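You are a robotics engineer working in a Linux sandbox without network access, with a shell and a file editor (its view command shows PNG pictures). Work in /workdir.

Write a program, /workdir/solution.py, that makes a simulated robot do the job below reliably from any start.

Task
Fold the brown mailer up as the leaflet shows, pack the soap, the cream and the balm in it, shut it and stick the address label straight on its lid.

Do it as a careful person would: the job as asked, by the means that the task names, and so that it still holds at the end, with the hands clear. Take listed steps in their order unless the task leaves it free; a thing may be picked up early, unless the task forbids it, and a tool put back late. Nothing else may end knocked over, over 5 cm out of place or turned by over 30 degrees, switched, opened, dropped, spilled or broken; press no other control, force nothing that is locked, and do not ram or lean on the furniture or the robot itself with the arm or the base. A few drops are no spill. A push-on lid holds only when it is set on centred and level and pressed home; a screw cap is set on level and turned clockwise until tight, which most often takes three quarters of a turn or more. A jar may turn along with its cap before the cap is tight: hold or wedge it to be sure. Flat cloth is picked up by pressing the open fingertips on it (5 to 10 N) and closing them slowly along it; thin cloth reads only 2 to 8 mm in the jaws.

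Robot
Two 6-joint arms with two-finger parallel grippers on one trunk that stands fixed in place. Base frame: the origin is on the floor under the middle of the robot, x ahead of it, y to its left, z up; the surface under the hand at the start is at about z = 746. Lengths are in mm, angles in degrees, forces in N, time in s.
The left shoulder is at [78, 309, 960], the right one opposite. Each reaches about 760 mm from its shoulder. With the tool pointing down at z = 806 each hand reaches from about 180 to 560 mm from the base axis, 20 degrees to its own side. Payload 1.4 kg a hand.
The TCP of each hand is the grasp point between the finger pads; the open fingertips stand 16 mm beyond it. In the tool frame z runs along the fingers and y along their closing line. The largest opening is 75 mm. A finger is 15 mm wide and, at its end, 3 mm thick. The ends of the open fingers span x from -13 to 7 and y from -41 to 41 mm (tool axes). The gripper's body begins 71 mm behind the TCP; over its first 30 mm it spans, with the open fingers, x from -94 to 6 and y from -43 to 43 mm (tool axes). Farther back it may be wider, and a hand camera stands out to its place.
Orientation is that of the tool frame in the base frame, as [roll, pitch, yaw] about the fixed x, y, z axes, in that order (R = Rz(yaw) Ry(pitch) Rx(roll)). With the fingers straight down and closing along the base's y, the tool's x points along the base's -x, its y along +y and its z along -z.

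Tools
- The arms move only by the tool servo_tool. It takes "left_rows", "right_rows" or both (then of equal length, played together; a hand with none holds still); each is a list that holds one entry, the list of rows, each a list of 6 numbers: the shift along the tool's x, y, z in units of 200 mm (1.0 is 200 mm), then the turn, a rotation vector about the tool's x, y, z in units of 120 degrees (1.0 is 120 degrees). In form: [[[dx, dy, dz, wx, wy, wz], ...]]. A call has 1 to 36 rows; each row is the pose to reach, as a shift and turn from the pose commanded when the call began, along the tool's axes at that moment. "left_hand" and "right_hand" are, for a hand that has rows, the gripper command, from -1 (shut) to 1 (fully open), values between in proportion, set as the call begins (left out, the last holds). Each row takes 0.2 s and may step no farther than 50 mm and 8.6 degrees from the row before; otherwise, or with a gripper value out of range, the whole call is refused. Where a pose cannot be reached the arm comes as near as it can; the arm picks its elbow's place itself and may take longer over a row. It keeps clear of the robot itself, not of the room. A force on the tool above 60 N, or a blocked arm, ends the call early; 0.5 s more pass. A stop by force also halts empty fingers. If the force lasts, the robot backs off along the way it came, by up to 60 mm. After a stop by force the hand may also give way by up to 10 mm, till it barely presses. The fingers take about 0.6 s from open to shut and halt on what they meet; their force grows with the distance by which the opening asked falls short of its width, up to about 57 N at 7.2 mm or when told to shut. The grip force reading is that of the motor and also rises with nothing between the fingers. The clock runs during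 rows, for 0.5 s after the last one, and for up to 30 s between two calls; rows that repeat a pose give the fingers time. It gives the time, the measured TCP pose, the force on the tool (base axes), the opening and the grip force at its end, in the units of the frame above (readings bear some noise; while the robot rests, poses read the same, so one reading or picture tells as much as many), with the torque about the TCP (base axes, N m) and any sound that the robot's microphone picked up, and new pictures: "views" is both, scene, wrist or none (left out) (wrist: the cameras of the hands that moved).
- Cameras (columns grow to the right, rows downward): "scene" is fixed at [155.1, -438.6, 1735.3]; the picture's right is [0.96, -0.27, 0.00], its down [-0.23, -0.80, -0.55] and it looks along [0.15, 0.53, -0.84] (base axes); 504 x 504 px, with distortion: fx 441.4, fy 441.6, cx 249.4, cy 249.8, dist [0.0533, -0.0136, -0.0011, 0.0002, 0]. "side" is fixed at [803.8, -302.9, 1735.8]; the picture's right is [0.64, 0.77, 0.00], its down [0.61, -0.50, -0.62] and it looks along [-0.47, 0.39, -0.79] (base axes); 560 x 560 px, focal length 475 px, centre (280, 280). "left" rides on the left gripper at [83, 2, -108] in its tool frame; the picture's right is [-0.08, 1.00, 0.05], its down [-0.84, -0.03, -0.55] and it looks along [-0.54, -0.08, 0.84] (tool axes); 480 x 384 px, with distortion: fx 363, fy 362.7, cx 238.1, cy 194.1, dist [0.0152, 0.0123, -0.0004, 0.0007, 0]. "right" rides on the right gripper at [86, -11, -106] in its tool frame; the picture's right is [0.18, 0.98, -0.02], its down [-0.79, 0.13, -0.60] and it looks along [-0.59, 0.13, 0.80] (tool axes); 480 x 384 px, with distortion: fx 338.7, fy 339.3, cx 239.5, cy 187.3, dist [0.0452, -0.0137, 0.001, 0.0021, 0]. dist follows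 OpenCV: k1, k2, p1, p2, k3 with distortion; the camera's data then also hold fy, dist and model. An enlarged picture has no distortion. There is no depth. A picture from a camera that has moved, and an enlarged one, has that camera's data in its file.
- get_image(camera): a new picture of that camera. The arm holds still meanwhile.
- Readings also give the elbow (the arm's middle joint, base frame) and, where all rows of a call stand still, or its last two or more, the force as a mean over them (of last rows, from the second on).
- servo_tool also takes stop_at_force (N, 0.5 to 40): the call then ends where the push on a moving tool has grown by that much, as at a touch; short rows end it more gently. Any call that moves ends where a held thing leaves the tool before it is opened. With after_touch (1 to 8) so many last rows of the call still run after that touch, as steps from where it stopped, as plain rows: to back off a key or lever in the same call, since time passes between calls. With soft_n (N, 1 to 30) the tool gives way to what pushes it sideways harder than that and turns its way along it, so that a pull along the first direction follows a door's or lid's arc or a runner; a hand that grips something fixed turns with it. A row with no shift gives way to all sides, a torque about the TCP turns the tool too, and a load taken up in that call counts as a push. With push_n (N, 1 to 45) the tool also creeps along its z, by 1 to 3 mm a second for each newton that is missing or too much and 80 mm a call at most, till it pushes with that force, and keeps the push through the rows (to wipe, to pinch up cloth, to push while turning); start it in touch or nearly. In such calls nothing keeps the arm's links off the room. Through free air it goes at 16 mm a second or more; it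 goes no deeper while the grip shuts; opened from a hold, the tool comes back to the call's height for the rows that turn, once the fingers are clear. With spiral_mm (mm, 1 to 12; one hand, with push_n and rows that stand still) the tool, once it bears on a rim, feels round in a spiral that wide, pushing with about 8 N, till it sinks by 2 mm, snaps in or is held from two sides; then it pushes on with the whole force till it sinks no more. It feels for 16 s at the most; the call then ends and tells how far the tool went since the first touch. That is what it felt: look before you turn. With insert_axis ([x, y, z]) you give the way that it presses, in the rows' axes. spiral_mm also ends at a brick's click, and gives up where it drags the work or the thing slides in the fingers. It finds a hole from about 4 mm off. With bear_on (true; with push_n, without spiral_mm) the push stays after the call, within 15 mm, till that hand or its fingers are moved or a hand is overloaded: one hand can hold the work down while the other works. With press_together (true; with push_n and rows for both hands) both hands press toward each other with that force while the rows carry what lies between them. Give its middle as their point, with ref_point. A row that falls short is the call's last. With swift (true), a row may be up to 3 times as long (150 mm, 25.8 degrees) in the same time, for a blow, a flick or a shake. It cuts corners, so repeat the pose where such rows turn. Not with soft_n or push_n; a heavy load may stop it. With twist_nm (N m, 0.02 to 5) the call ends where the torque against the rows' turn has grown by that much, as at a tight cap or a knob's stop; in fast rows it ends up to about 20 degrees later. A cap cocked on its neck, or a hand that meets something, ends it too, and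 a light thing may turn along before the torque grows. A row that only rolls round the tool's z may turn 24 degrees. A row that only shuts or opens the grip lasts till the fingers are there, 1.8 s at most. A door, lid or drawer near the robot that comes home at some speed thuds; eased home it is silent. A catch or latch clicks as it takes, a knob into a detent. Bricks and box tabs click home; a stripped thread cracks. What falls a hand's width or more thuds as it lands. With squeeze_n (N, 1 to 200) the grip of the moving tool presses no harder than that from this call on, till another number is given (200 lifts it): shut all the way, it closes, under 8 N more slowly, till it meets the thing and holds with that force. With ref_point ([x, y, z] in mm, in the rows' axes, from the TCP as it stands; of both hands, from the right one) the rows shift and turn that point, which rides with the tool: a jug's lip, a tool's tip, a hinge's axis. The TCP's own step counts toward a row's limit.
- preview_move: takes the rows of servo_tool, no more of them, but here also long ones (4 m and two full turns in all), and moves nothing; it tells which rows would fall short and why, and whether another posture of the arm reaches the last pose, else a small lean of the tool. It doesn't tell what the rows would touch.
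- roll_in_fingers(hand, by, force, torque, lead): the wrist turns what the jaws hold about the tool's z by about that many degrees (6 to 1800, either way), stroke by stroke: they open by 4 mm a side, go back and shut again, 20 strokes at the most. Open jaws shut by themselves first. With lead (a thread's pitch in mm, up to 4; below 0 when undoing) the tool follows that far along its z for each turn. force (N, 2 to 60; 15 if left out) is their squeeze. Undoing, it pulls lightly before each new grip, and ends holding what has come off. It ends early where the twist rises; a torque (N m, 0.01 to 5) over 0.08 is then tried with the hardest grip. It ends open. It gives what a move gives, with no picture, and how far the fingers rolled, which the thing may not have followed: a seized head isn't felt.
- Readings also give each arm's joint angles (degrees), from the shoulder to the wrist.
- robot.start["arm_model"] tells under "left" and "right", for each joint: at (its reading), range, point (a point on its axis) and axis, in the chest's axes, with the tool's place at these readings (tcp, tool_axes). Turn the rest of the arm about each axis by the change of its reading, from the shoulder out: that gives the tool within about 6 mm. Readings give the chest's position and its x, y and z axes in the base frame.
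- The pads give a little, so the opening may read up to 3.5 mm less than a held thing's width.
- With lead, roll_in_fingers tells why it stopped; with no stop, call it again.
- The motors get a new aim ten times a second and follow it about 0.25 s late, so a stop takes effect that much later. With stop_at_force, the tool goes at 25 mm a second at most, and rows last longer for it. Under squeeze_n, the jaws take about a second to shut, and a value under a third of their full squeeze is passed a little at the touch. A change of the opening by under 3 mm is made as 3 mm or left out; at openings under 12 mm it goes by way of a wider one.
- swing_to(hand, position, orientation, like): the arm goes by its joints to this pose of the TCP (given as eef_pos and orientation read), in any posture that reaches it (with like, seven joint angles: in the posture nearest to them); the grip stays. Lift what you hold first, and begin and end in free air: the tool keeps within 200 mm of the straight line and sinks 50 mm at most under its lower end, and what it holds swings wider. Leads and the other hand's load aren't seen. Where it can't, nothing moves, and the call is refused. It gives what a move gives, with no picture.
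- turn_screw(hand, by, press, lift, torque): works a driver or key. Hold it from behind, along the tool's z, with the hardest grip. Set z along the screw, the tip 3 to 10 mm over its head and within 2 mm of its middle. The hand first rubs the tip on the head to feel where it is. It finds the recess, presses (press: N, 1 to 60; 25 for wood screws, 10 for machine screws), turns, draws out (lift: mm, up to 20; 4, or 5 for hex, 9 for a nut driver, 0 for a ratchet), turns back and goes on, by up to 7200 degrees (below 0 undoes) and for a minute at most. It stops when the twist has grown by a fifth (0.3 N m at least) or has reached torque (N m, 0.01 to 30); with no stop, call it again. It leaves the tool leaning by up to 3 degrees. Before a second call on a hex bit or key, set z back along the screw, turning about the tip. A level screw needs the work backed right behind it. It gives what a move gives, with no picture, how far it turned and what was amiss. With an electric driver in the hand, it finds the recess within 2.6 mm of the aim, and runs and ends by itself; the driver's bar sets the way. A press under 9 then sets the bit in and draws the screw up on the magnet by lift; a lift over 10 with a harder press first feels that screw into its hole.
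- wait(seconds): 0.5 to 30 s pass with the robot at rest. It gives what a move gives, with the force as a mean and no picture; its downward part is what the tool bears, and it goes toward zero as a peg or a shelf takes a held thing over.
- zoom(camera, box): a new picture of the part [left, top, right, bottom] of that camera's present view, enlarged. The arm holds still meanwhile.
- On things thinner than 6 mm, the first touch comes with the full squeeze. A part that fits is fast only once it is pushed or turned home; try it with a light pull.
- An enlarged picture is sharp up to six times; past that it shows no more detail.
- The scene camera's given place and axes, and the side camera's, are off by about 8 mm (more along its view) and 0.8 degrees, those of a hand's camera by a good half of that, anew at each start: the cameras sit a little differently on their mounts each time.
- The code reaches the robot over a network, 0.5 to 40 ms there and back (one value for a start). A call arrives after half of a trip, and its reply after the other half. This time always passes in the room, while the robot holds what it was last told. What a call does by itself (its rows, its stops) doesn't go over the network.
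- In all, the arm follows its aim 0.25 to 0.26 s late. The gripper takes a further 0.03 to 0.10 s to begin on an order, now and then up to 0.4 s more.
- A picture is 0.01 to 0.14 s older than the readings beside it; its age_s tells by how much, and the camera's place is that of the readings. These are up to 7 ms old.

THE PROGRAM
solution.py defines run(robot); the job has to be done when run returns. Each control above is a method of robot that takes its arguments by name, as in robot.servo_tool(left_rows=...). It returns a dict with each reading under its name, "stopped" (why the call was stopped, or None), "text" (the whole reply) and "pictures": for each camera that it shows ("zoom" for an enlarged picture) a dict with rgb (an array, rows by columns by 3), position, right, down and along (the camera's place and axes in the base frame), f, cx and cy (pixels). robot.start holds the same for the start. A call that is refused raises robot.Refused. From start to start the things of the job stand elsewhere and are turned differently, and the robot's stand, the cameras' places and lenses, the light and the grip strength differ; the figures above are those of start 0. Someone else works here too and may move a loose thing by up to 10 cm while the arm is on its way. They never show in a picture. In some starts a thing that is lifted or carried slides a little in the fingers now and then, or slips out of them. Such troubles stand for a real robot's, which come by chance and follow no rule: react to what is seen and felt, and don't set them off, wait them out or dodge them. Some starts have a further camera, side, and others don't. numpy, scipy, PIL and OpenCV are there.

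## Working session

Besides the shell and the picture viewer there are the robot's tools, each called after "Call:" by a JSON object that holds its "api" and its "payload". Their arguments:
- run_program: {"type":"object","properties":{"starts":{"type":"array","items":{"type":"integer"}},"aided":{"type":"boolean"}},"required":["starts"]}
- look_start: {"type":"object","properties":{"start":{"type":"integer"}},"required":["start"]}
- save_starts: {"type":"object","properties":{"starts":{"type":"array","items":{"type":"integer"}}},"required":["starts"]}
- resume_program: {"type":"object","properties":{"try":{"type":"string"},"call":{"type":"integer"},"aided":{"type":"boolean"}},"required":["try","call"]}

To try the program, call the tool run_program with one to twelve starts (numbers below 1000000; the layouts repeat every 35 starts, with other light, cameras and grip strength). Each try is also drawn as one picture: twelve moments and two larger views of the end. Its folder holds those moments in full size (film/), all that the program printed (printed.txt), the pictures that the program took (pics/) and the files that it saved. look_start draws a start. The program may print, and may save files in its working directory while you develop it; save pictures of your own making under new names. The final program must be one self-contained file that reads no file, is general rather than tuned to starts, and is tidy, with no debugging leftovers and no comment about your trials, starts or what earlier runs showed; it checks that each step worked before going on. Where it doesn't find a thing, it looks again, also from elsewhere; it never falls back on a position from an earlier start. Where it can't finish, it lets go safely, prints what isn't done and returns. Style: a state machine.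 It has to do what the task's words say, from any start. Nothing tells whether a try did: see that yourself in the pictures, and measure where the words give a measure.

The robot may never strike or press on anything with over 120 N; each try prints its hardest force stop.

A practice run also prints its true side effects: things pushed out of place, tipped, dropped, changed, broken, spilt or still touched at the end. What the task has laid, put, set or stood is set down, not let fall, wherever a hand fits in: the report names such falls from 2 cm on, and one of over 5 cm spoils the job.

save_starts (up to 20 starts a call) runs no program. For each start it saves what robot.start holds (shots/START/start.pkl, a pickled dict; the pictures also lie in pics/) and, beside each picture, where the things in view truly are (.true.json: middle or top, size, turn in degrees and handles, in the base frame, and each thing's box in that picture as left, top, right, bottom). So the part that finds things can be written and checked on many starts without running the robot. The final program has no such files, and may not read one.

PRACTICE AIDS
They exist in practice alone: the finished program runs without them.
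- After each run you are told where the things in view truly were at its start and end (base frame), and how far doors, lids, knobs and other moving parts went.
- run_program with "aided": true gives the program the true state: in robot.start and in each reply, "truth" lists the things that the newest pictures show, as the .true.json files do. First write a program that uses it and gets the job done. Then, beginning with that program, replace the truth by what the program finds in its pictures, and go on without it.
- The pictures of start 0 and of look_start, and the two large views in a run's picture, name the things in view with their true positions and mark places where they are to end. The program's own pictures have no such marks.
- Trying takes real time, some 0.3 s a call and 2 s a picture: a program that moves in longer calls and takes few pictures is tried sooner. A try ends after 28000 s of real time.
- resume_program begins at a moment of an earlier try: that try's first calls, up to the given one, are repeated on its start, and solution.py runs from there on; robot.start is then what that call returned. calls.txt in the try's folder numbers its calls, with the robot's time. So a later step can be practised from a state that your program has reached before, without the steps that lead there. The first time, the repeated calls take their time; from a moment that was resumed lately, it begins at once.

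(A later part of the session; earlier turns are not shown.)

```bash
cd /workdir && cat src/b_card.py src/g_sight.py src/z_dev.py
```

```text
from a_kin import *  # DEV


# ---------------------------------------------------------------- the mailer's shape
# Mailer frame: origin on the table under the middle of the bottom, x toward the lid,
# y to the left, z up. Lengths are those of the die cut.

THICK = 3.0
MID = THICK / 2
DEPTH, WIDTH, HEIGHT = 56.5, 98.3, 63.0
LID_AT, TUCK_AT, TUCK_END = 119.4, 227.8, 284.4
EAR_AT, EAR_END = 95.0, 147.5
TOP_AT, INNER_AT, INNER_END = 161.4, 168.1, 229.5
WING_AT, WING_END = 86.7, 141.1
SIGN = {"left": 1, "right": -1}


class Panel:
    """A stiff part of the blank. Its rim lists (x, y, cut): cut marks the edge to the next corner."""

    def __init__(self, parent, point, axis, rim, holes=()):
        self.parent, self.point, self.axis = parent, vec(*point, MID), np.array(axis, float)
        self.outline = np.array([c[:2] for c in rim], float)
        places, normals = [], []
        for loop, way in [(rim, 1)] + [(hole, -1) for hole in holes]:
            xy = np.array([c[:2] for c in loop], float)
            nxt = np.roll(xy, -1, 0)
            way *= np.sign((xy[:, 0] * nxt[:, 1] - xy[:, 1] * nxt[:, 0]).sum())
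            for a, b, corner in zip(xy, nxt, loop):
                length = np.linalg.norm(b - a)
                count = max(1, int((length - 3) / 4))
                if corner[2] and length > 4:
                    for s in (np.arange(count) - (count - 1) / 2) * 4 / length + 0.5:
                        places.append([*(a + s * (b - a)), MID])
                        normals.append(way * vec(b[1] - a[1], a[0] - b[0], 0) / length)
        self.places, self.normals = np.reshape(places, (-1, 3)), np.reshape(normals, (-1, 3))
        self.corner = self.outline.min(0) - 2
        cover = np.ones((np.ptp(self.outline, axis=0)[::-1] + 5).astype(int), np.uint8)
        cv2.fillPoly(cover, [np.round((self.outline - self.corner) * 8).astype(np.int32)], 0, shift=3)
        self.beside = ndimage.distance_transform_edt(cover) - ndimage.distance_transform_edt(1 - cover)

    def outside(self, xy):
        """How far points in the panel's plane lie beyond its rim; negative within."""
        within = np.clip(xy - self.corner, 0, np.array(self.beside.shape[::-1]) - 1)
        i = np.round(within).astype(int)
        return self.beside[i[..., 1], i[..., 0]] + np.linalg.norm(xy - self.corner - within, axis=-1)

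    def covers(self, xy):
        return self.outside(xy) < 0


def die_cut():
    def both(half):
        back = [(x, -y, half[i - 1][2] if i else 0) for i, (x, y, _) in enumerate(half)]
        return half + back[::-1]

    slots = [[(a * 17.7, b * 89.6, 1), (a * 41.3, b * 89.6, 1), (a * 41.3, b * 94.1, 1), (a * 17.7, b * 94.1, 1)]
             for a in (1, -1) for b in (1, -1)]
    panels = {
        "bottom": Panel(None, (-DEPTH, 0), -EY, both([(-DEPTH, WIDTH, 0), (DEPTH, WIDTH, 0)]), slots),
        "front": Panel(None, (-DEPTH, 0), EY, both(
            [(-DEPTH, 95.7, 0), (-119.1, 95.7, 1), (-119.1, 11, 1), (-113.6, 9.5, 1), (-109.6, 5.5, 1),
             (-108.1, 0.1, 1)])),
        "back": Panel("bottom", (DEPTH, 0), -EY, both([(DEPTH, 95.7, 0), (LID_AT, 95.7, 0)])),
        "lid": Panel("back", (LID_AT, 0), -EY, both(
            [(LID_AT, 87.7, 0), (220.7, 87.7, 1), (228.4, 87.7, 1), (228.4, 82.7, 0)])),
        "tuck": Panel("lid", (TUCK_AT, 0), -EY, both(
            [(TUCK_AT, 82.7, 1), (264.4, 82.7, 1), (272.1, 81.2, 1), (278.5, 76.8, 1), (282.9, 70.4, 1),
             (TUCK_END, 62.7, 1)])),
    }
    ear = [(59.4, EAR_AT, 1), (59.4, 144, 1), (62.6, EAR_END, 1), (101.3, EAR_END, 1), (115.1, 122.8, 1),
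           (116.9, EAR_AT, 0)]
    for side, s in SIGN.items():
        for name, parent, at, rim in (
            ("outer", "bottom", WIDTH, [(-56.5, WIDTH, 1), (-57.7, 104, 1), (-57.7, 162.2, 0), (57.7, 162.2, 1),
                                        (57.7, 104, 1), (56.5, WIDTH, 0)]),
            ("top", side + " outer", TOP_AT, [(-53.7, TOP_AT, 1), (-53.6, INNER_AT, 0), (53.6, INNER_AT, 1),
                                              (53.7, TOP_AT, 0)]),
            ("inner", side + " top", INNER_AT, [
                (-53.6, INNER_AT, 1), (-50.7, INNER_END, 1), (-40.5, INNER_END, 0), (-38.5, 232.5, 0),
                (-20.5, 232.5, 0), (-18.5, INNER_END, 1), (18.5, INNER_END, 0), (20.5, 232.5, 0), (38.5, 232.5, 0),
                (40.5, INNER_END, 1), (50.7, INNER_END, 1), (53.6, INNER_AT, 0)]),
            ("front ear", "front", EAR_AT, [(-x, y, cut) for x, y, cut in ear]),
            ("back ear", "back", EAR_AT, ear),
            ("wing", "lid", WING_AT, [(121.4, WING_AT, 1), (123.9, 98, 1), (130.6, 110, 1), (141.2, 122.2, 1),
                                      (153.7, 132.2, 1), (167.9, WING_END, 1), (202.9, WING_END, 1),
                                      (221.2, WING_AT, 0)]),
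        ):
            panels[f"{side} {name}"] = Panel(parent, (0, s * at), s * EX, [(x, s * y, cut) for x, y, cut in rim])
    return panels


PANELS = die_cut()


def folded(angles):
    """Pose of each panel in the mailer frame. Bottom and front wall both swing up from the table, about one crease."""
    poses = {}
    for name, p in PANELS.items():
        poses[name] = poses.get(p.parent, np.eye(4)) @ hinge(p.point, p.axis, angles.get(name, 0.0))
    return poses


def cut_edges(angles):
    """Points along all cut edges with their outward normals and their panels' normals."""
    poses = folded(angles)
    places = np.vstack([apply(poses[n], p.places) for n, p in PANELS.items()])
    normals = np.vstack([p.normals @ poses[n][:3, :3].T for n, p in PANELS.items()])
    faces = np.vstack([np.tile(poses[n][:3, 2], (len(p.places), 1)) for n, p in PANELS.items()])
    return places, normals, faces


EDGE_OWNER = np.concatenate([[n] * len(p.places) for n, p in PANELS.items()])


def in_sight(angles, places, owners, eye):
    """Which points no other panel hides from the eye."""
    seen = np.ones(len(places), bool)
    for name, t in folded(angles).items():
        back = inv(t)
        a, b = apply(back, places), apply(back, eye)
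        s = (MID - a[:, 2]) / (b[2] - a[:, 2] + 1e-9)
        cross = a + s[:, None] * (b - a)
        seen &= ~((s > 0) & (s < 1) & (np.abs(a[:, 2] - MID) > MID + 0.2) & (owners != name)
                  & PANELS[name].covers(cross[:, :2]))
    return seen


# ---------------------------------------------------------------- pictures

class View:
    """A picture with its camera."""

    def __init__(self, picture):
        self.rgb = np.asarray(picture["rgb"], np.uint8)
        axes = np.c_[picture["right"], picture["down"], picture["along"]]
        self.pose = frame(Rotation.from_matrix(axes).as_matrix(), picture["position"])
        self.f = vec(picture["f"], picture.get("fy", picture["f"]))
        self.centre = vec(picture["cx"], picture["cy"]) - 0.5
        self.dist = np.array(picture.get("dist", np.zeros(5)), float)
        log = np.log(self.rgb.astype(np.float32) + 6)
        self.layers = np.dstack([np.log(self.rgb.astype(np.float32) @ np.float32([0.3, 0.59, 0.11]) + 6),
                                 log[..., 0] - log[..., 1], log[..., 1] - log[..., 2]])
        self.free = np.ones(self.rgb.shape[:2], np.float32)

    def distort(self, xy):
        k1, k2, p1, p2, k3 = self.dist
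        x, y = xy[..., 0], xy[..., 1]
        r2 = np.minimum(x * x + y * y, 1.5)
        s = 1 + r2 * (k1 + r2 * (k2 + r2 * k3))
        return np.stack([x * s + 2 * p1 * x * y + p2 * (r2 + 2 * x * x),
                         y * s + p1 * (r2 + 2 * y * y) + 2 * p2 * x * y], -1)

    def project(self, pts, pose):
        c = apply(inv(pose), pts)
        xy = np.clip(c[..., :2] / np.maximum(c[..., 2:], 1e-3), -4, 4)
        return self.distort(xy) * self.f + self.centre

    def rays(self, px, pose):
        seen = (np.asarray(px, float) - self.centre) / self.f
        xy = seen.copy()
        for _ in range(5):
            xy += seen - self.distort(xy)
        return np.concatenate([xy, np.ones_like(xy[..., :1])], -1) @ pose[:3, :3].T

    def on_plane(self, px, pose, z):
        d = self.rays(px, pose)
        return pose[:3, 3] + d * (z - pose[2, 3]) / d[..., 2:]


def sample(image, px):
    """The image's values at these pixels; zero outside."""
    flat = np.ascontiguousarray(px, np.float32).reshape(-1, px.shape[-2], 2)
    out = cv2.remap(image, flat, None, cv2.INTER_LINEAR, borderMode=cv2.BORDER_CONSTANT)
    return out.reshape(px.shape[:-1] + image.shape[2:])


def plan_grid(low, high, step, z):
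    x, y = np.meshgrid(np.arange(low[0], high[0], step), np.arange(low[1], high[1], step))
    return np.dstack([x, y, np.full_like(x, z)])


def placed(x, y, yaw, z=0.0):
    return frame(rot(EZ, yaw), (x, y, z))


def search_blank(view, pose, reach, yaws, step):
    """Best place of the flat blank on the plane z = 0, within reach of the origin, and its score."""
    half = np.ceil((300 + np.asarray(reach)) / step) * step
    px = view.project(plan_grid(-half, half + 1, step, THICK), pose)
    coarse = max(0.5, 0.4 * step * view.f[0] / np.linalg.norm(pose[:3, 3]))
    valid = cv2.erode((sample(view.free, px) > 0.99).astype(np.float32), np.ones((5, 5)))
    red = cv2.GaussianBlur(sample(cv2.GaussianBlur(view.layers[..., 1], (0, 0), coarse), px), (0, 0), 1.0)
    slope = np.dstack(np.gradient(red)[::-1])
    slope *= (valid / (np.linalg.norm(slope, axis=2) + 0.02))[..., None]
    dark = cv2.morphologyEx(view.layers[..., 0], cv2.MORPH_BLACKHAT, np.ones((7, 7)))
    dark = sample(cv2.GaussianBlur(np.clip(dark - 0.1, 0, 0.4), (0, 0), coarse), px) * valid
    dark = cv2.GaussianBlur(dark, (0, 0), 1.0) - cv2.GaussianBlur(dark, (0, 0), 4.0)
    field = np.dstack([slope, 5 * dark]).astype(np.float32)
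    places, normals, _ = cut_edges({})
    size = int(np.ceil(300 / step))
    best = (-1.0, None)
    for yaw in yaws:
        r = rot(EZ, yaw)
        p, n = places @ r.T, normals @ r.T
        facing = (n * unit(pose[:3, 3] - p)).sum(1) > 0.1
        stencil = np.zeros((2 * size + 1, 2 * size + 1, 3), np.float32)
        i = np.round(p[:, :2] / step).astype(int) + size
        np.add.at(stencil, (i[:, 1], i[:, 0]), np.c_[-n[:, :2], facing])
        _, score, _, at = cv2.minMaxLoc(cv2.matchTemplate(field, stencil, cv2.TM_CCORR))
        if score > best[0]:
            best = (score, placed(*((np.array(at) + size) * step - half), yaw))
    return best[1], best[0]


def profiles(view, px, across, reach):
    """The picture's layers along short lines through px, and whether each line is unobstructed."""
    offsets = np.arange(-reach, reach + 0.1, 0.5)
    line = px[:, None] + offsets[None, :, None] * across[:, None]
    along = across[:, None, ::-1] * vec(1, -1)
    values = sum(sample(view.layers, line + k * along) for k in (-1.5, 0, 1.5)) / 3
    return offsets, values, sample(view.free, line) > 0.99


def peaks(offsets, score, spread):
    """Sub-pixel place and height of the best peak in each row, nearer ones preferred."""
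    top = (score >= np.roll(score, 1, 1)) & (score > np.roll(score, -1, 1))
    i = np.argmax(np.where(top, np.minimum(score, 2.5) * np.exp(-0.5 * (offsets / spread) ** 2), 0), 1)
    i = np.clip(i, 1, len(offsets) - 2)
    a, b, c = (score[np.arange(len(i)), i + k] for k in (-1, 0, 1))
    shift = np.clip(0.5 * (a - c) / np.minimum(a - 2 * b + c, -1e-9), -1, 1)
    return offsets[i] + 0.5 * shift, np.where(top[np.arange(len(i)), i] & (np.minimum(a, c) > 0), b, 0)


def match_edges(view, pose, angles, spread, only=None):
    """Look for the mailer's cut edges near where they should show.

    Returns the edge points used, how far off their panel's middle plane each is taken,
    the search directions, the found pixels and a weight for each.
    """
    places, normals, faces = cut_edges(angles)
    sight = unit(pose[:3, 3] - places)
    side = np.sign((faces * sight).sum(1))
    px = view.project(places, pose)
    along = view.project(places + np.cross(faces, normals), pose) - px
    across = unit(along[:, ::-1] * vec(1, -1) + 1e-9)
    across *= np.sign(((view.project(places + normals, pose) - px) * across).sum(1))[:, None]
    width = np.abs(((view.project(places + THICK * faces, pose) - px) * across).sum(1))
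    dark = ((normals * sight).sum(1) > 0) & (width > 0.5)
    lift = np.where(dark, 0, side * MID)
    px = view.project(places + lift[:, None] * faces, pose)
    use = (sample(view.free, px) > 0.99) & in_sight(angles, places, EDGE_OWNER, pose[:3, 3])
    use &= ~crowded(angles, places + 2.6 * normals)
    if only is not None:
        use &= np.isin(EDGE_OWNER, only)
    index = np.flatnonzero(use)
    if not len(index):
        return index, lift[index], across[index], px[index], lift[index]
    px, across, width, dark = px[index], across[index], width[index], dark[index]
    margin = 0.5 * width.max() + 3
    offsets, values, free = profiles(view, px, across, np.ceil(2.5 * spread + margin))
    light = ndimage.gaussian_filter1d(values[..., 0], 1.2, axis=1)
    rise = np.gradient(light, axis=1)
    rows, cols = np.arange(len(px))[:, None], np.arange(len(offsets))[None]
    k = np.maximum(np.round(width), 2).astype(int)[:, None]
    before, after = -rise[rows, np.maximum(cols - k, 0)], rise[rows, np.minimum(cols + k, cols.max())]
    ridge = np.where(np.minimum(before, after) > 0, np.sqrt(np.abs(before * after)), 0) / 0.04
    step = -ndimage.gaussian_filter1d(values[..., 1], 2.5, axis=1, order=1) / 0.009
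    score = np.where(dark[:, None], ridge, step) * ndimage.minimum_filter1d(free, 13, axis=1)
    score[:, np.abs(offsets) > 2.5 * spread + 0.6] = 0
    offset, height = peaks(offsets, score, spread)
    weight = np.clip(height - 0.4, 0, 1) * np.where(dark, 1.0, 0.5)
    return index, lift[index], across, px + offset[:, None] * across, weight


def crowded(angles, points):
    """Which points lie within some panel: an edge so close to another is no clear feature."""
    hit = np.zeros(len(points), bool)
    for name, t in folded(angles).items():
        p = apply(inv(t), points)
        hit |= (np.abs(p[:, 2] - MID) < MID) & PANELS[name].covers(p[:, :2]) & (EDGE_OWNER != name)
    return hit


def refine(x, sigma, measure, spreads):
    """Robust Gauss-Newton fit. measure(x, spread) gives a residual function and weights."""
    x0, x = np.array(x, float), np.array(x, float)
    prior = 1 / np.asarray(sigma, float) ** 2
    for spread in spreads:
        residual, weight = measure(x, spread)
        r = residual(x)
        jac = np.stack([(residual(x + d) - r) / 0.02 for d in 0.02 * np.eye(len(x))], 1)
        step = np.zeros(len(x))
        for _ in range(6):
            w = weight / (1 + ((r + jac @ step) / (0.4 * spread)) ** 2) / (0.5 * spread) ** 2
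            info = jac.T @ (jac * w[:, None])
            step = -np.linalg.solve(info + np.diag(prior), jac.T @ (w * r) + prior * (x - x0))
        x += step
    return x, info, residual(x), weight


def fit_camera(view, pose, angles, sigma, spreads, only=None):
    """The camera's pose in the mailer frame, with its information matrix and the edges' agreement."""
< truncated lines 304-392 >
...ssian_filter1d(white, 1.5, axis=1, order=1) * ndimage.minimum_filter1d(free, 9, axis=1)
            offset, strength = peaks(offsets, fall / 0.06, spread)
            found = px + offset[:, None] * across
            return (lambda y: ((view.project(apply(place @ placed(*y), points), view.pose) - found) * across).sum(1),
                    np.clip(strength - 0.4, 0, 1))

        x, _, misfit, weight = refine(np.zeros(4), (20, 20, 15, 2), measure, (10, 7, 5, 3, 2, 1.5))
        if ((np.abs(misfit) < 2) & (weight > 0)).mean() > 0.65:
            return Block(place @ placed(*x), LABEL)
    return None


def fit_leaflet(view, tint, beyond):
    """A block for the leaflet's stand: its foot is the near edge of a large white patch."""
    for hull in white_patches(view, tint, 7):
        rim = np.vstack([np.linspace(a, b, 2 + int(np.linalg.norm(b - a) / 3)) for a, b in zip(hull, np.roll(hull, 1, 0))])
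        rim = view.on_plane(rim[view.rays(rim, view.pose)[:, 2] < -0.2], view.pose, 0)
        if cv2.contourArea(hull) < 8000 or not len(rim) or rim[:, 0].min() < beyond:
            continue
        turned = {yaw: rim @ rot(EZ, yaw) for yaw in range(-24, 25)}
        feet = {yaw: p[p[:, 0] < p[:, 0].min() + 5] for yaw, p in turned.items()}
        yaw = max(feet, key=lambda k: np.ptp(feet[k][:, 1]))
        if np.ptp(feet[yaw][:, 1]) > 150:
            return Block(placed(0, 0, yaw) @ frame(p=feet[yaw].mean(0) + 98 * EX), vec(100, 300, 220))
    return None


class Looker(Mover):
    """Finds things with the hands' cameras, from one viewpoint after another."""

    def views(self, hand, spots):
        """Pictures of each (points, way toward the camera, distance) that the hand can look at."""
        for points, way, distance in spots:
            try:
                self.go(hand, self.lookout(hand, points, vec(*way), distance), 0)
            except Failure as trouble:
                note("no view:", trouble)  # TRACE
                continue
            yield self.rig.picture(hand)

    def beside(self, side):
        """Spots that cover the table on one side of the mailer."""
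        x, y = self.place[:2, 3]
        return [(CORNERS * (110, 110, 0) + ((x + 420) / 2 + dx, 0.6 * y + SIGN[side] * dy, 20), (-0.15 - dx / 400, 0, 1), 440)
                for dx, dy in ((0, 390), (90, 330), (-80, 470), (80, 500), (-80, 300), (0, 560), (150, 420), (0, 220))]

    def around(self, block, distance):
        """Spots for a close look at a thing, and for wider ones in case it has been moved."""
        return [(corners(block) + (dx, dy, 0), (-0.15, -dy / 300, 1), k * distance)
                for dx, dy, k in ((0, 0, 1), (0, 0, 1.6), (50, 60, 1.6), (-50, -60, 1.6))]

    def find_cartons(self, names, spots):
        missing = set(names)
        for view in self.views("left", spots):
            for name in set(CARTONS) - set(self.packed):
                carton = fit_carton(view, self.arms["left"].tint, name)
                if carton:
                    self.obstacles[name] = carton
                    missing.discard(name)
                    check(self, name, carton)  # TRACE
            if not missing:
                return
        raise Failure(f"the {' and the '.join(sorted(missing))} cannot be found")

    def find_label(self, spots):
        for view in self.views("right", spots):
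            label = fit_label(view, self.arms["right"].tint, FEEDER_HEIGHT)
            if label:
                self.label = label
                self.obstacles["feeder"] = Block(label.place @ frame(p=(28, 0, -40)), vec(58, 60, 37))
                self.obstacles["right"] = Block(placed(400, label.place[1, 3] - 430, 0), vec(400, 300, 85))
                check(self, "address label", label)  # TRACE
                return
        raise Failure("the label cannot be found")

    def find_leaflet(self, hand):
        rear = apply(self.place, cut_edges({})[0])[:, 0].max()
        middle = vec(max(rear, 620), self.place[1, 3] / 2, 0)
        spots = [(middle + CORNERS * (50, 170, 0) + (dx, dy, 0), (-1, 0.3 * SIGN[hand], 1.3), 480)
                 for dx, dy in ((80, 0), (140, 0), (80, -120), (80, 120))]
        for view in self.views(hand, spots):
            leaflet = fit_leaflet(view, self.arms[hand].tint, rear - 90)
            if leaflet:
                self.obstacles["leaflet"] = leaflet
                note("leaflet", apply(leaflet.place, (-100, 0, 0)), heading_of(leaflet.place), "rear", rear)  # TRACE
                return
        raise Failure("the leaflet cannot be found")

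    def look(self, hand=None, *panels):
        """Measure the mailer's place and folds. The free hand, if there is one, gets a good view of these panels."""
        rims = [apply(self.panel(n), np.pad(PANELS[n].outline, ((0, 0), (0, 1)))) for n in ("bottom", "front", *panels)]
        if hand:
            ways = [self.place[:3, :3] @ (x, SIGN[hand] * y, 1) for x, y in ((-0.5, 0.7), (-0.5, 0), (0.2, 0.7))]
            next(self.views(hand, [(np.vstack(rims), way, 330) for way in ways]), None)
        true_look(self, hand, panels)  # TRACE

# ---------------------------------------------------------------- development only
import pickle, base64, zlib, time, traceback
np.set_printoptions(precision=1, suppress=True, linewidth=250)
DEV = dict(calls=0, log=[], notes=[], truth=None, clock=0)
def note(*a):
    if not ''.join(map(str, a)).strip(): return
    DEV['notes'].append('[%d %.0fs] ' % (DEV['calls'], DEV['clock']) + ' '.join('%.2f' % x if isinstance(x, float) else str(x) for x in a))
def trace(rig, tool, args, reply):
    DEV['calls'] += 1
    DEV['clock'] = reply.get('clock', DEV['clock'])
    if 'truth' in reply: DEV['truth'] = reply['truth']
    odd = {k: v for k, v in reply.items() if v and not any(w in k for w in ('text', 'clock', 'stops so', 'stopped in', '_eef', '_orient', 'force', '_torque', '_grip', 'joint', 'elbow', 'chest', 'truth', 'pictures'))}
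    if odd and tool not in ('zoom',): note('!!', odd)
    job = DEV.get('job')
    DEV['log'].append(dict(n=DEV['calls'], tool=tool, reply=reply, pose={h: a.pose for h, a in rig.arms.items()}, goal={h: a.goal for h, a in rig.arms.items()},
        aim={h: a.aim for h, a in rig.arms.items()}, eye={h: a.eye() for h, a in rig.arms.items()}, q={h: (a.q, a.slack, a.opening) for h, a in rig.arms.items()}, fixed={c: v.pose for c, v in rig.fixed.items()},
        place=getattr(job, 'place', None), angles=dict(getattr(job, 'angles', {})), wall=time.time()))
def tr(*names):
    out = []
    for t in DEV['truth'] or []:
        n = t['name'].replace('brown mailer ', '').replace(' wall', '').replace('left ', 'L').replace('right ', 'R')
        if 'now' in t and 'mailer' in t['name'] and (abs(t['now'] - DEV.setdefault('last', {}).get(n, 0)) > 1.5 or n in names):
            out.append('%s=%.0f' % (n, t['now'])); DEV['last'][n] = t['now']
        if n == 'brown mailer':
            b = 'box%s yaw%.0f tilt%s' % ([int(v) for v in t['centre']], t['yaw'] + 90, t['tilt'])
            if b != DEV.get('lastbox'): out.append(b)
            DEV['lastbox'] = b
    return 'TRUE ' + ' '.join(sorted(out))
def lean_of(p):
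    z = -p[:3, 2]; heading = math.degrees(math.atan2(z[1], z[0])); tilt = math.degrees(math.acos(np.clip(z[2], -1, 1)))
    x = rot(rot(EZ, heading) @ EY, -tilt) @ p[:3, 0]
    return '%.0f/%.0f/%.0f' % (heading, tilt, math.degrees(math.atan2(x[1], x[0])))
def true_angles():
    return {t['name'][13:].replace(' wall', '').replace('lid wing', 'wing').replace('tuck flap', 'tuck').replace('lid tuck', 'tuck'): t['now'] for t in DEV['truth'] or [] if 'now' in t and 'mailer' in t['name']}
def true_place(job):
    t = thing('brown mailer')
    if t: return job.W @ placed(*t['centre'][:2], t['yaw'] + 90, job.z0)
def anchor(job):
    t = thing('brown mailer')
    if t: job.z0 = t['centre'][2] - 1.5; job.W = job.place @ inv(placed(*t['centre'][:2], t['yaw'] + 90, job.z0))
def check(job, name, block):
    t = thing(name)
    if t and hasattr(job, 'W'):
        P = job.W @ placed(*t['centre'][:2], t['yaw'] + 90 * ('label' in name), t['centre'][2])
        note('found', name, block.place[:2, 3], 'err', np.r_[(block.place - P)[:3, 3], wrap(heading_of(block.place) - heading_of(P), 180)], (2 * block.half - t['size'])[:2] * ('label' not in name))
    else: note('found', name, block.place[:3, 3], heading_of(block.place), 2 * block.half)
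def st(job, tag, h, spot=TIP):
    a = job.arms[h]; m = inv(job.place)
    note(tag, h[0], 'at', apply(m @ a.pose, spot), 'err', apply(m @ a.pose, spot) - apply(m @ a.goal, spot), 'F', a.force, 'w', a.opening, tr())
def _freeze(o):
    if isinstance(o, View):
        return ('@View', {k: (v.shape if k == 'rgb' else v) for k, v in o.__dict__.items() if k not in ('layers', 'free')})
    if isinstance(o, Block): return ('@@', *o)
    if isinstance(o, dict): return {k: _freeze(v) for k, v in o.items()}
    if isinstance(o, (list, tuple)): return type(o)(_freeze(v) for v in o)
    if globals().get(type(o).__name__) is type(o) and hasattr(o, '__dict__'):
        return ('@' + type(o).__name__, {k: _freeze(v) for k, v in o.__dict__.items() if k != 'robot'})
    return o
def _thaw(o):
    if isinstance(o, tuple) and len(o) == 3 and isinstance(o[0], str) and o[0] == '@@': return Block(*o[1:])
    if isinstance(o, tuple) and len(o) == 2 and isinstance(o[0], str) and o[0][0] == '@':
        c = globals()[o[0][1:]]; x = c.__new__(c); x.__dict__.update({k: _thaw(v) for k, v in o[1].items()})
        if c is View: x.rgb = np.zeros(x.rgb, np.uint8)
        return x
    if isinstance(o, dict): return {k: _thaw(v) for k, v in o.items()}
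    if isinstance(o, (list, tuple)): return type(o)(_thaw(v) for v in o)
    return o
def checkpoint(job, name):
    pickle.dump((DEV['calls'], _freeze(job.__dict__)), open('ck_%d.pkl' % DEV['calls'], 'wb'))
    note('== CHECKPOINT', name, tr())
def revive(cls, robot):
    if not CHECKPOINT:
        job = cls(robot)
    else:
        DEV['calls'], d = pickle.loads(zlib.decompress(base64.b64decode(CHECKPOINT)))
        job = cls.__new__(cls); job.__dict__.update(_thaw(d)); job.rig.robot = robot; job.arms = job.rig.arms
    DEV['job'] = job
    for a in job.arms.values(): a.__dict__.setdefault('push', np.zeros(3)); a.__dict__.setdefault('load', [])
    job.__dict__.setdefault('holds', {})
    return job
def snap(job, size=190, cams=('scene', 'side'), at=(30, 0, 40)):
    for c in cams:
        if c in job.rig.fixed: job.rig.close_up(c, apply(job.place, np.array(at) + size * np.r_[np.eye(3)[:2], -np.eye(3)[:2]]))
def run(robot):  # replaces the plain run
    t = time.time()
    import signal
    def bark(*a): raise RuntimeError('watchdog')
    signal.signal(signal.SIGVTALRM, bark); signal.setitimer(signal.ITIMER_VIRTUAL, 200 if "MOCK" in globals() else 1500, 5)
    signal.signal(signal.SIGALRM, bark); signal.setitimer(signal.ITIMER_REAL, 6000, 5)
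    try:
        main(robot)
    except Exception:
        note(" | ".join(l.strip() for l in traceback.format_exc().split("\n") if l.strip(" ~^") and "File" not in l)[-420:])
    note('wall %.0f cpu %.0f' % (time.time() - t, time.process_time()))
    open('notes.txt', 'w').write('\n'.join(DEV['notes']) + '\n')
    pickle.dump(DEV['log'], open('log.pkl', 'wb'))
def true_look(job, hand=None, panels=()):
    seen = {}; first = DEV['calls'] + (not hand); t = None
    if hand: seen.update(true_angles()); t = thing('brown mailer')
    for c in (*job.rig.fixed, *HANDS):
        if c == hand: continue
        job.rig.picture(c) if c in HANDS else job.rig.close_up(c, apply(job.place, cut_edges(job.angles)[0] * 1.15))
        seen.update(true_angles()); t = thing('brown mailer') or t
    if t is None: return
    p = job.W @ placed(*t['centre'][:2], t['yaw'] + 90, job.z0)
    if t['tilt'] >= 3 and job.angles.get('back', 0) < 20: seen['bottom'] = t['tilt']; seen['front'] = seen.get('front', t['tilt']) - t['tilt']; p = p @ frame(p=(DEPTH * (1 - math.cos(math.radians(t['tilt']))), 0, 0))
    else: seen['bottom'] = 0
    DEV['log'][-1]['look'] = (dict(job.angles), seen, p, first, hand, panels)
    job.angles.update(seen); d = gap(job.place, p)
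    if np.abs(d[:2]).max() > 1.4 or abs(d[5]) > 1.2:
        if job.grasp is not None: job.grasp = inv(p) @ job.place @ job.grasp
        job.place = p
    note('look', d[[0, 1, 5]], tr())
def draw(job, poses=None, angles=None, openings=None, name='/workdir/view/d.png', k=1.0):
    out = []; m = inv(job.place); angles = job.angles if angles is None else angles
    for ax in (np.array([[0, -1, 0], [-1, 0, 0]]), np.array([[0, -1, 0], [0, 0, -1]]), np.array([[-1, 0, 0], [0, 0, -1]])):
        im = np.full((420, 460, 3), 255, np.uint8); c = vec(230, 210 if ax[1, 0] else 390)
        P = lambda p: np.round(k * np.asarray(p) @ ax.T + c).astype(np.int32)
        for h, col in zip(HANDS, ((0, 0, 220), (220, 90, 0))):
            a = job.arms[h]; ce, ra, _ = body_spheres(a, (poses or {}).get(h, a.goal), (openings or {}).get(h, a.opening))
            for p, r in zip(P(apply(m, ce)), ra): cv2.circle(im, tuple(map(int, p)), max(1, int(k * r)), col, 1)
        for n, t in folded(angles).items(): cv2.polylines(im, [P(apply(t, np.c_[PANELS[n].outline, np.full(len(PANELS[n].outline), MID)]))], True, (0, 90, 0), 2)
        for pl, half in job.boxes():
            cv2.polylines(im, [cv2.convexHull(P(apply(m @ pl, np.array([(x, y, z) for x in (1, -1) for y in (1, -1) for z in (1, -1)]) * half)))], True, (120, 120, 120), 1)
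        out.append(im)
    cv2.imwrite(name, np.hstack(out))
def why(job, hand, pose, angles, opening=0.0, skip=()):
    arm = job.arms[hand]; q = arm.posture(pose)[0]; c, r, m = body_spheres(arm, pose, opening)
    t = job.arms[other(hand)]; tc, tr_, _ = body_spheres(t, t.goal, t.opening); big = r > 3
    card = {n: (card_distance(c[big], job.place, angles, [k for k in PANELS if k != n]) - r[big]).min() for n in PANELS if n not in skip}
    n = min(card, key=card.get)
    box = [int((box_distance(c, *b) - r).min()) for b in job.boxes()]
    return 'q%s margin %.0f plate %.0f table %.0f mate %.0f %s %.0f boxes %s' % (q.round().astype(int), m, plate_gap(arm, q, opening), (c[big, 2] - r[big]).min(), sphere_gap(c, r, tc, tr_), n, card[n], box)
def thing(name):
    for t in DEV['truth'] or []:
        if t['name'] == name: return t
def lab(name='address label'): return ' '.join(str(v) for k, v in (thing(name) or {}).items() if k not in ('name', 'box', 'size'))
def shots(job, p, size=90):
    for c in job.rig.fixed: job.rig.close_up(c, p + size * np.r_[np.eye(3), -np.eye(3)])
def enter(job):
    checkpoint(job, ' '.join(job.state))
    return job.state[:len(DEV.get('until', 'x'))] == DEV.get('until')
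def failed(job, trouble):
    note('FAILURE', trouble, [f.name for f in traceback.extract_tb(trouble.__traceback__)[1:]]); DEV['fails'] = DEV.get('fails', 0) + 1
    if job.place is not None: shots(job, apply(job.place, (30, 0, 40)), 200)
    return DEV['fails'] > DEV.get('patience', 0)
```

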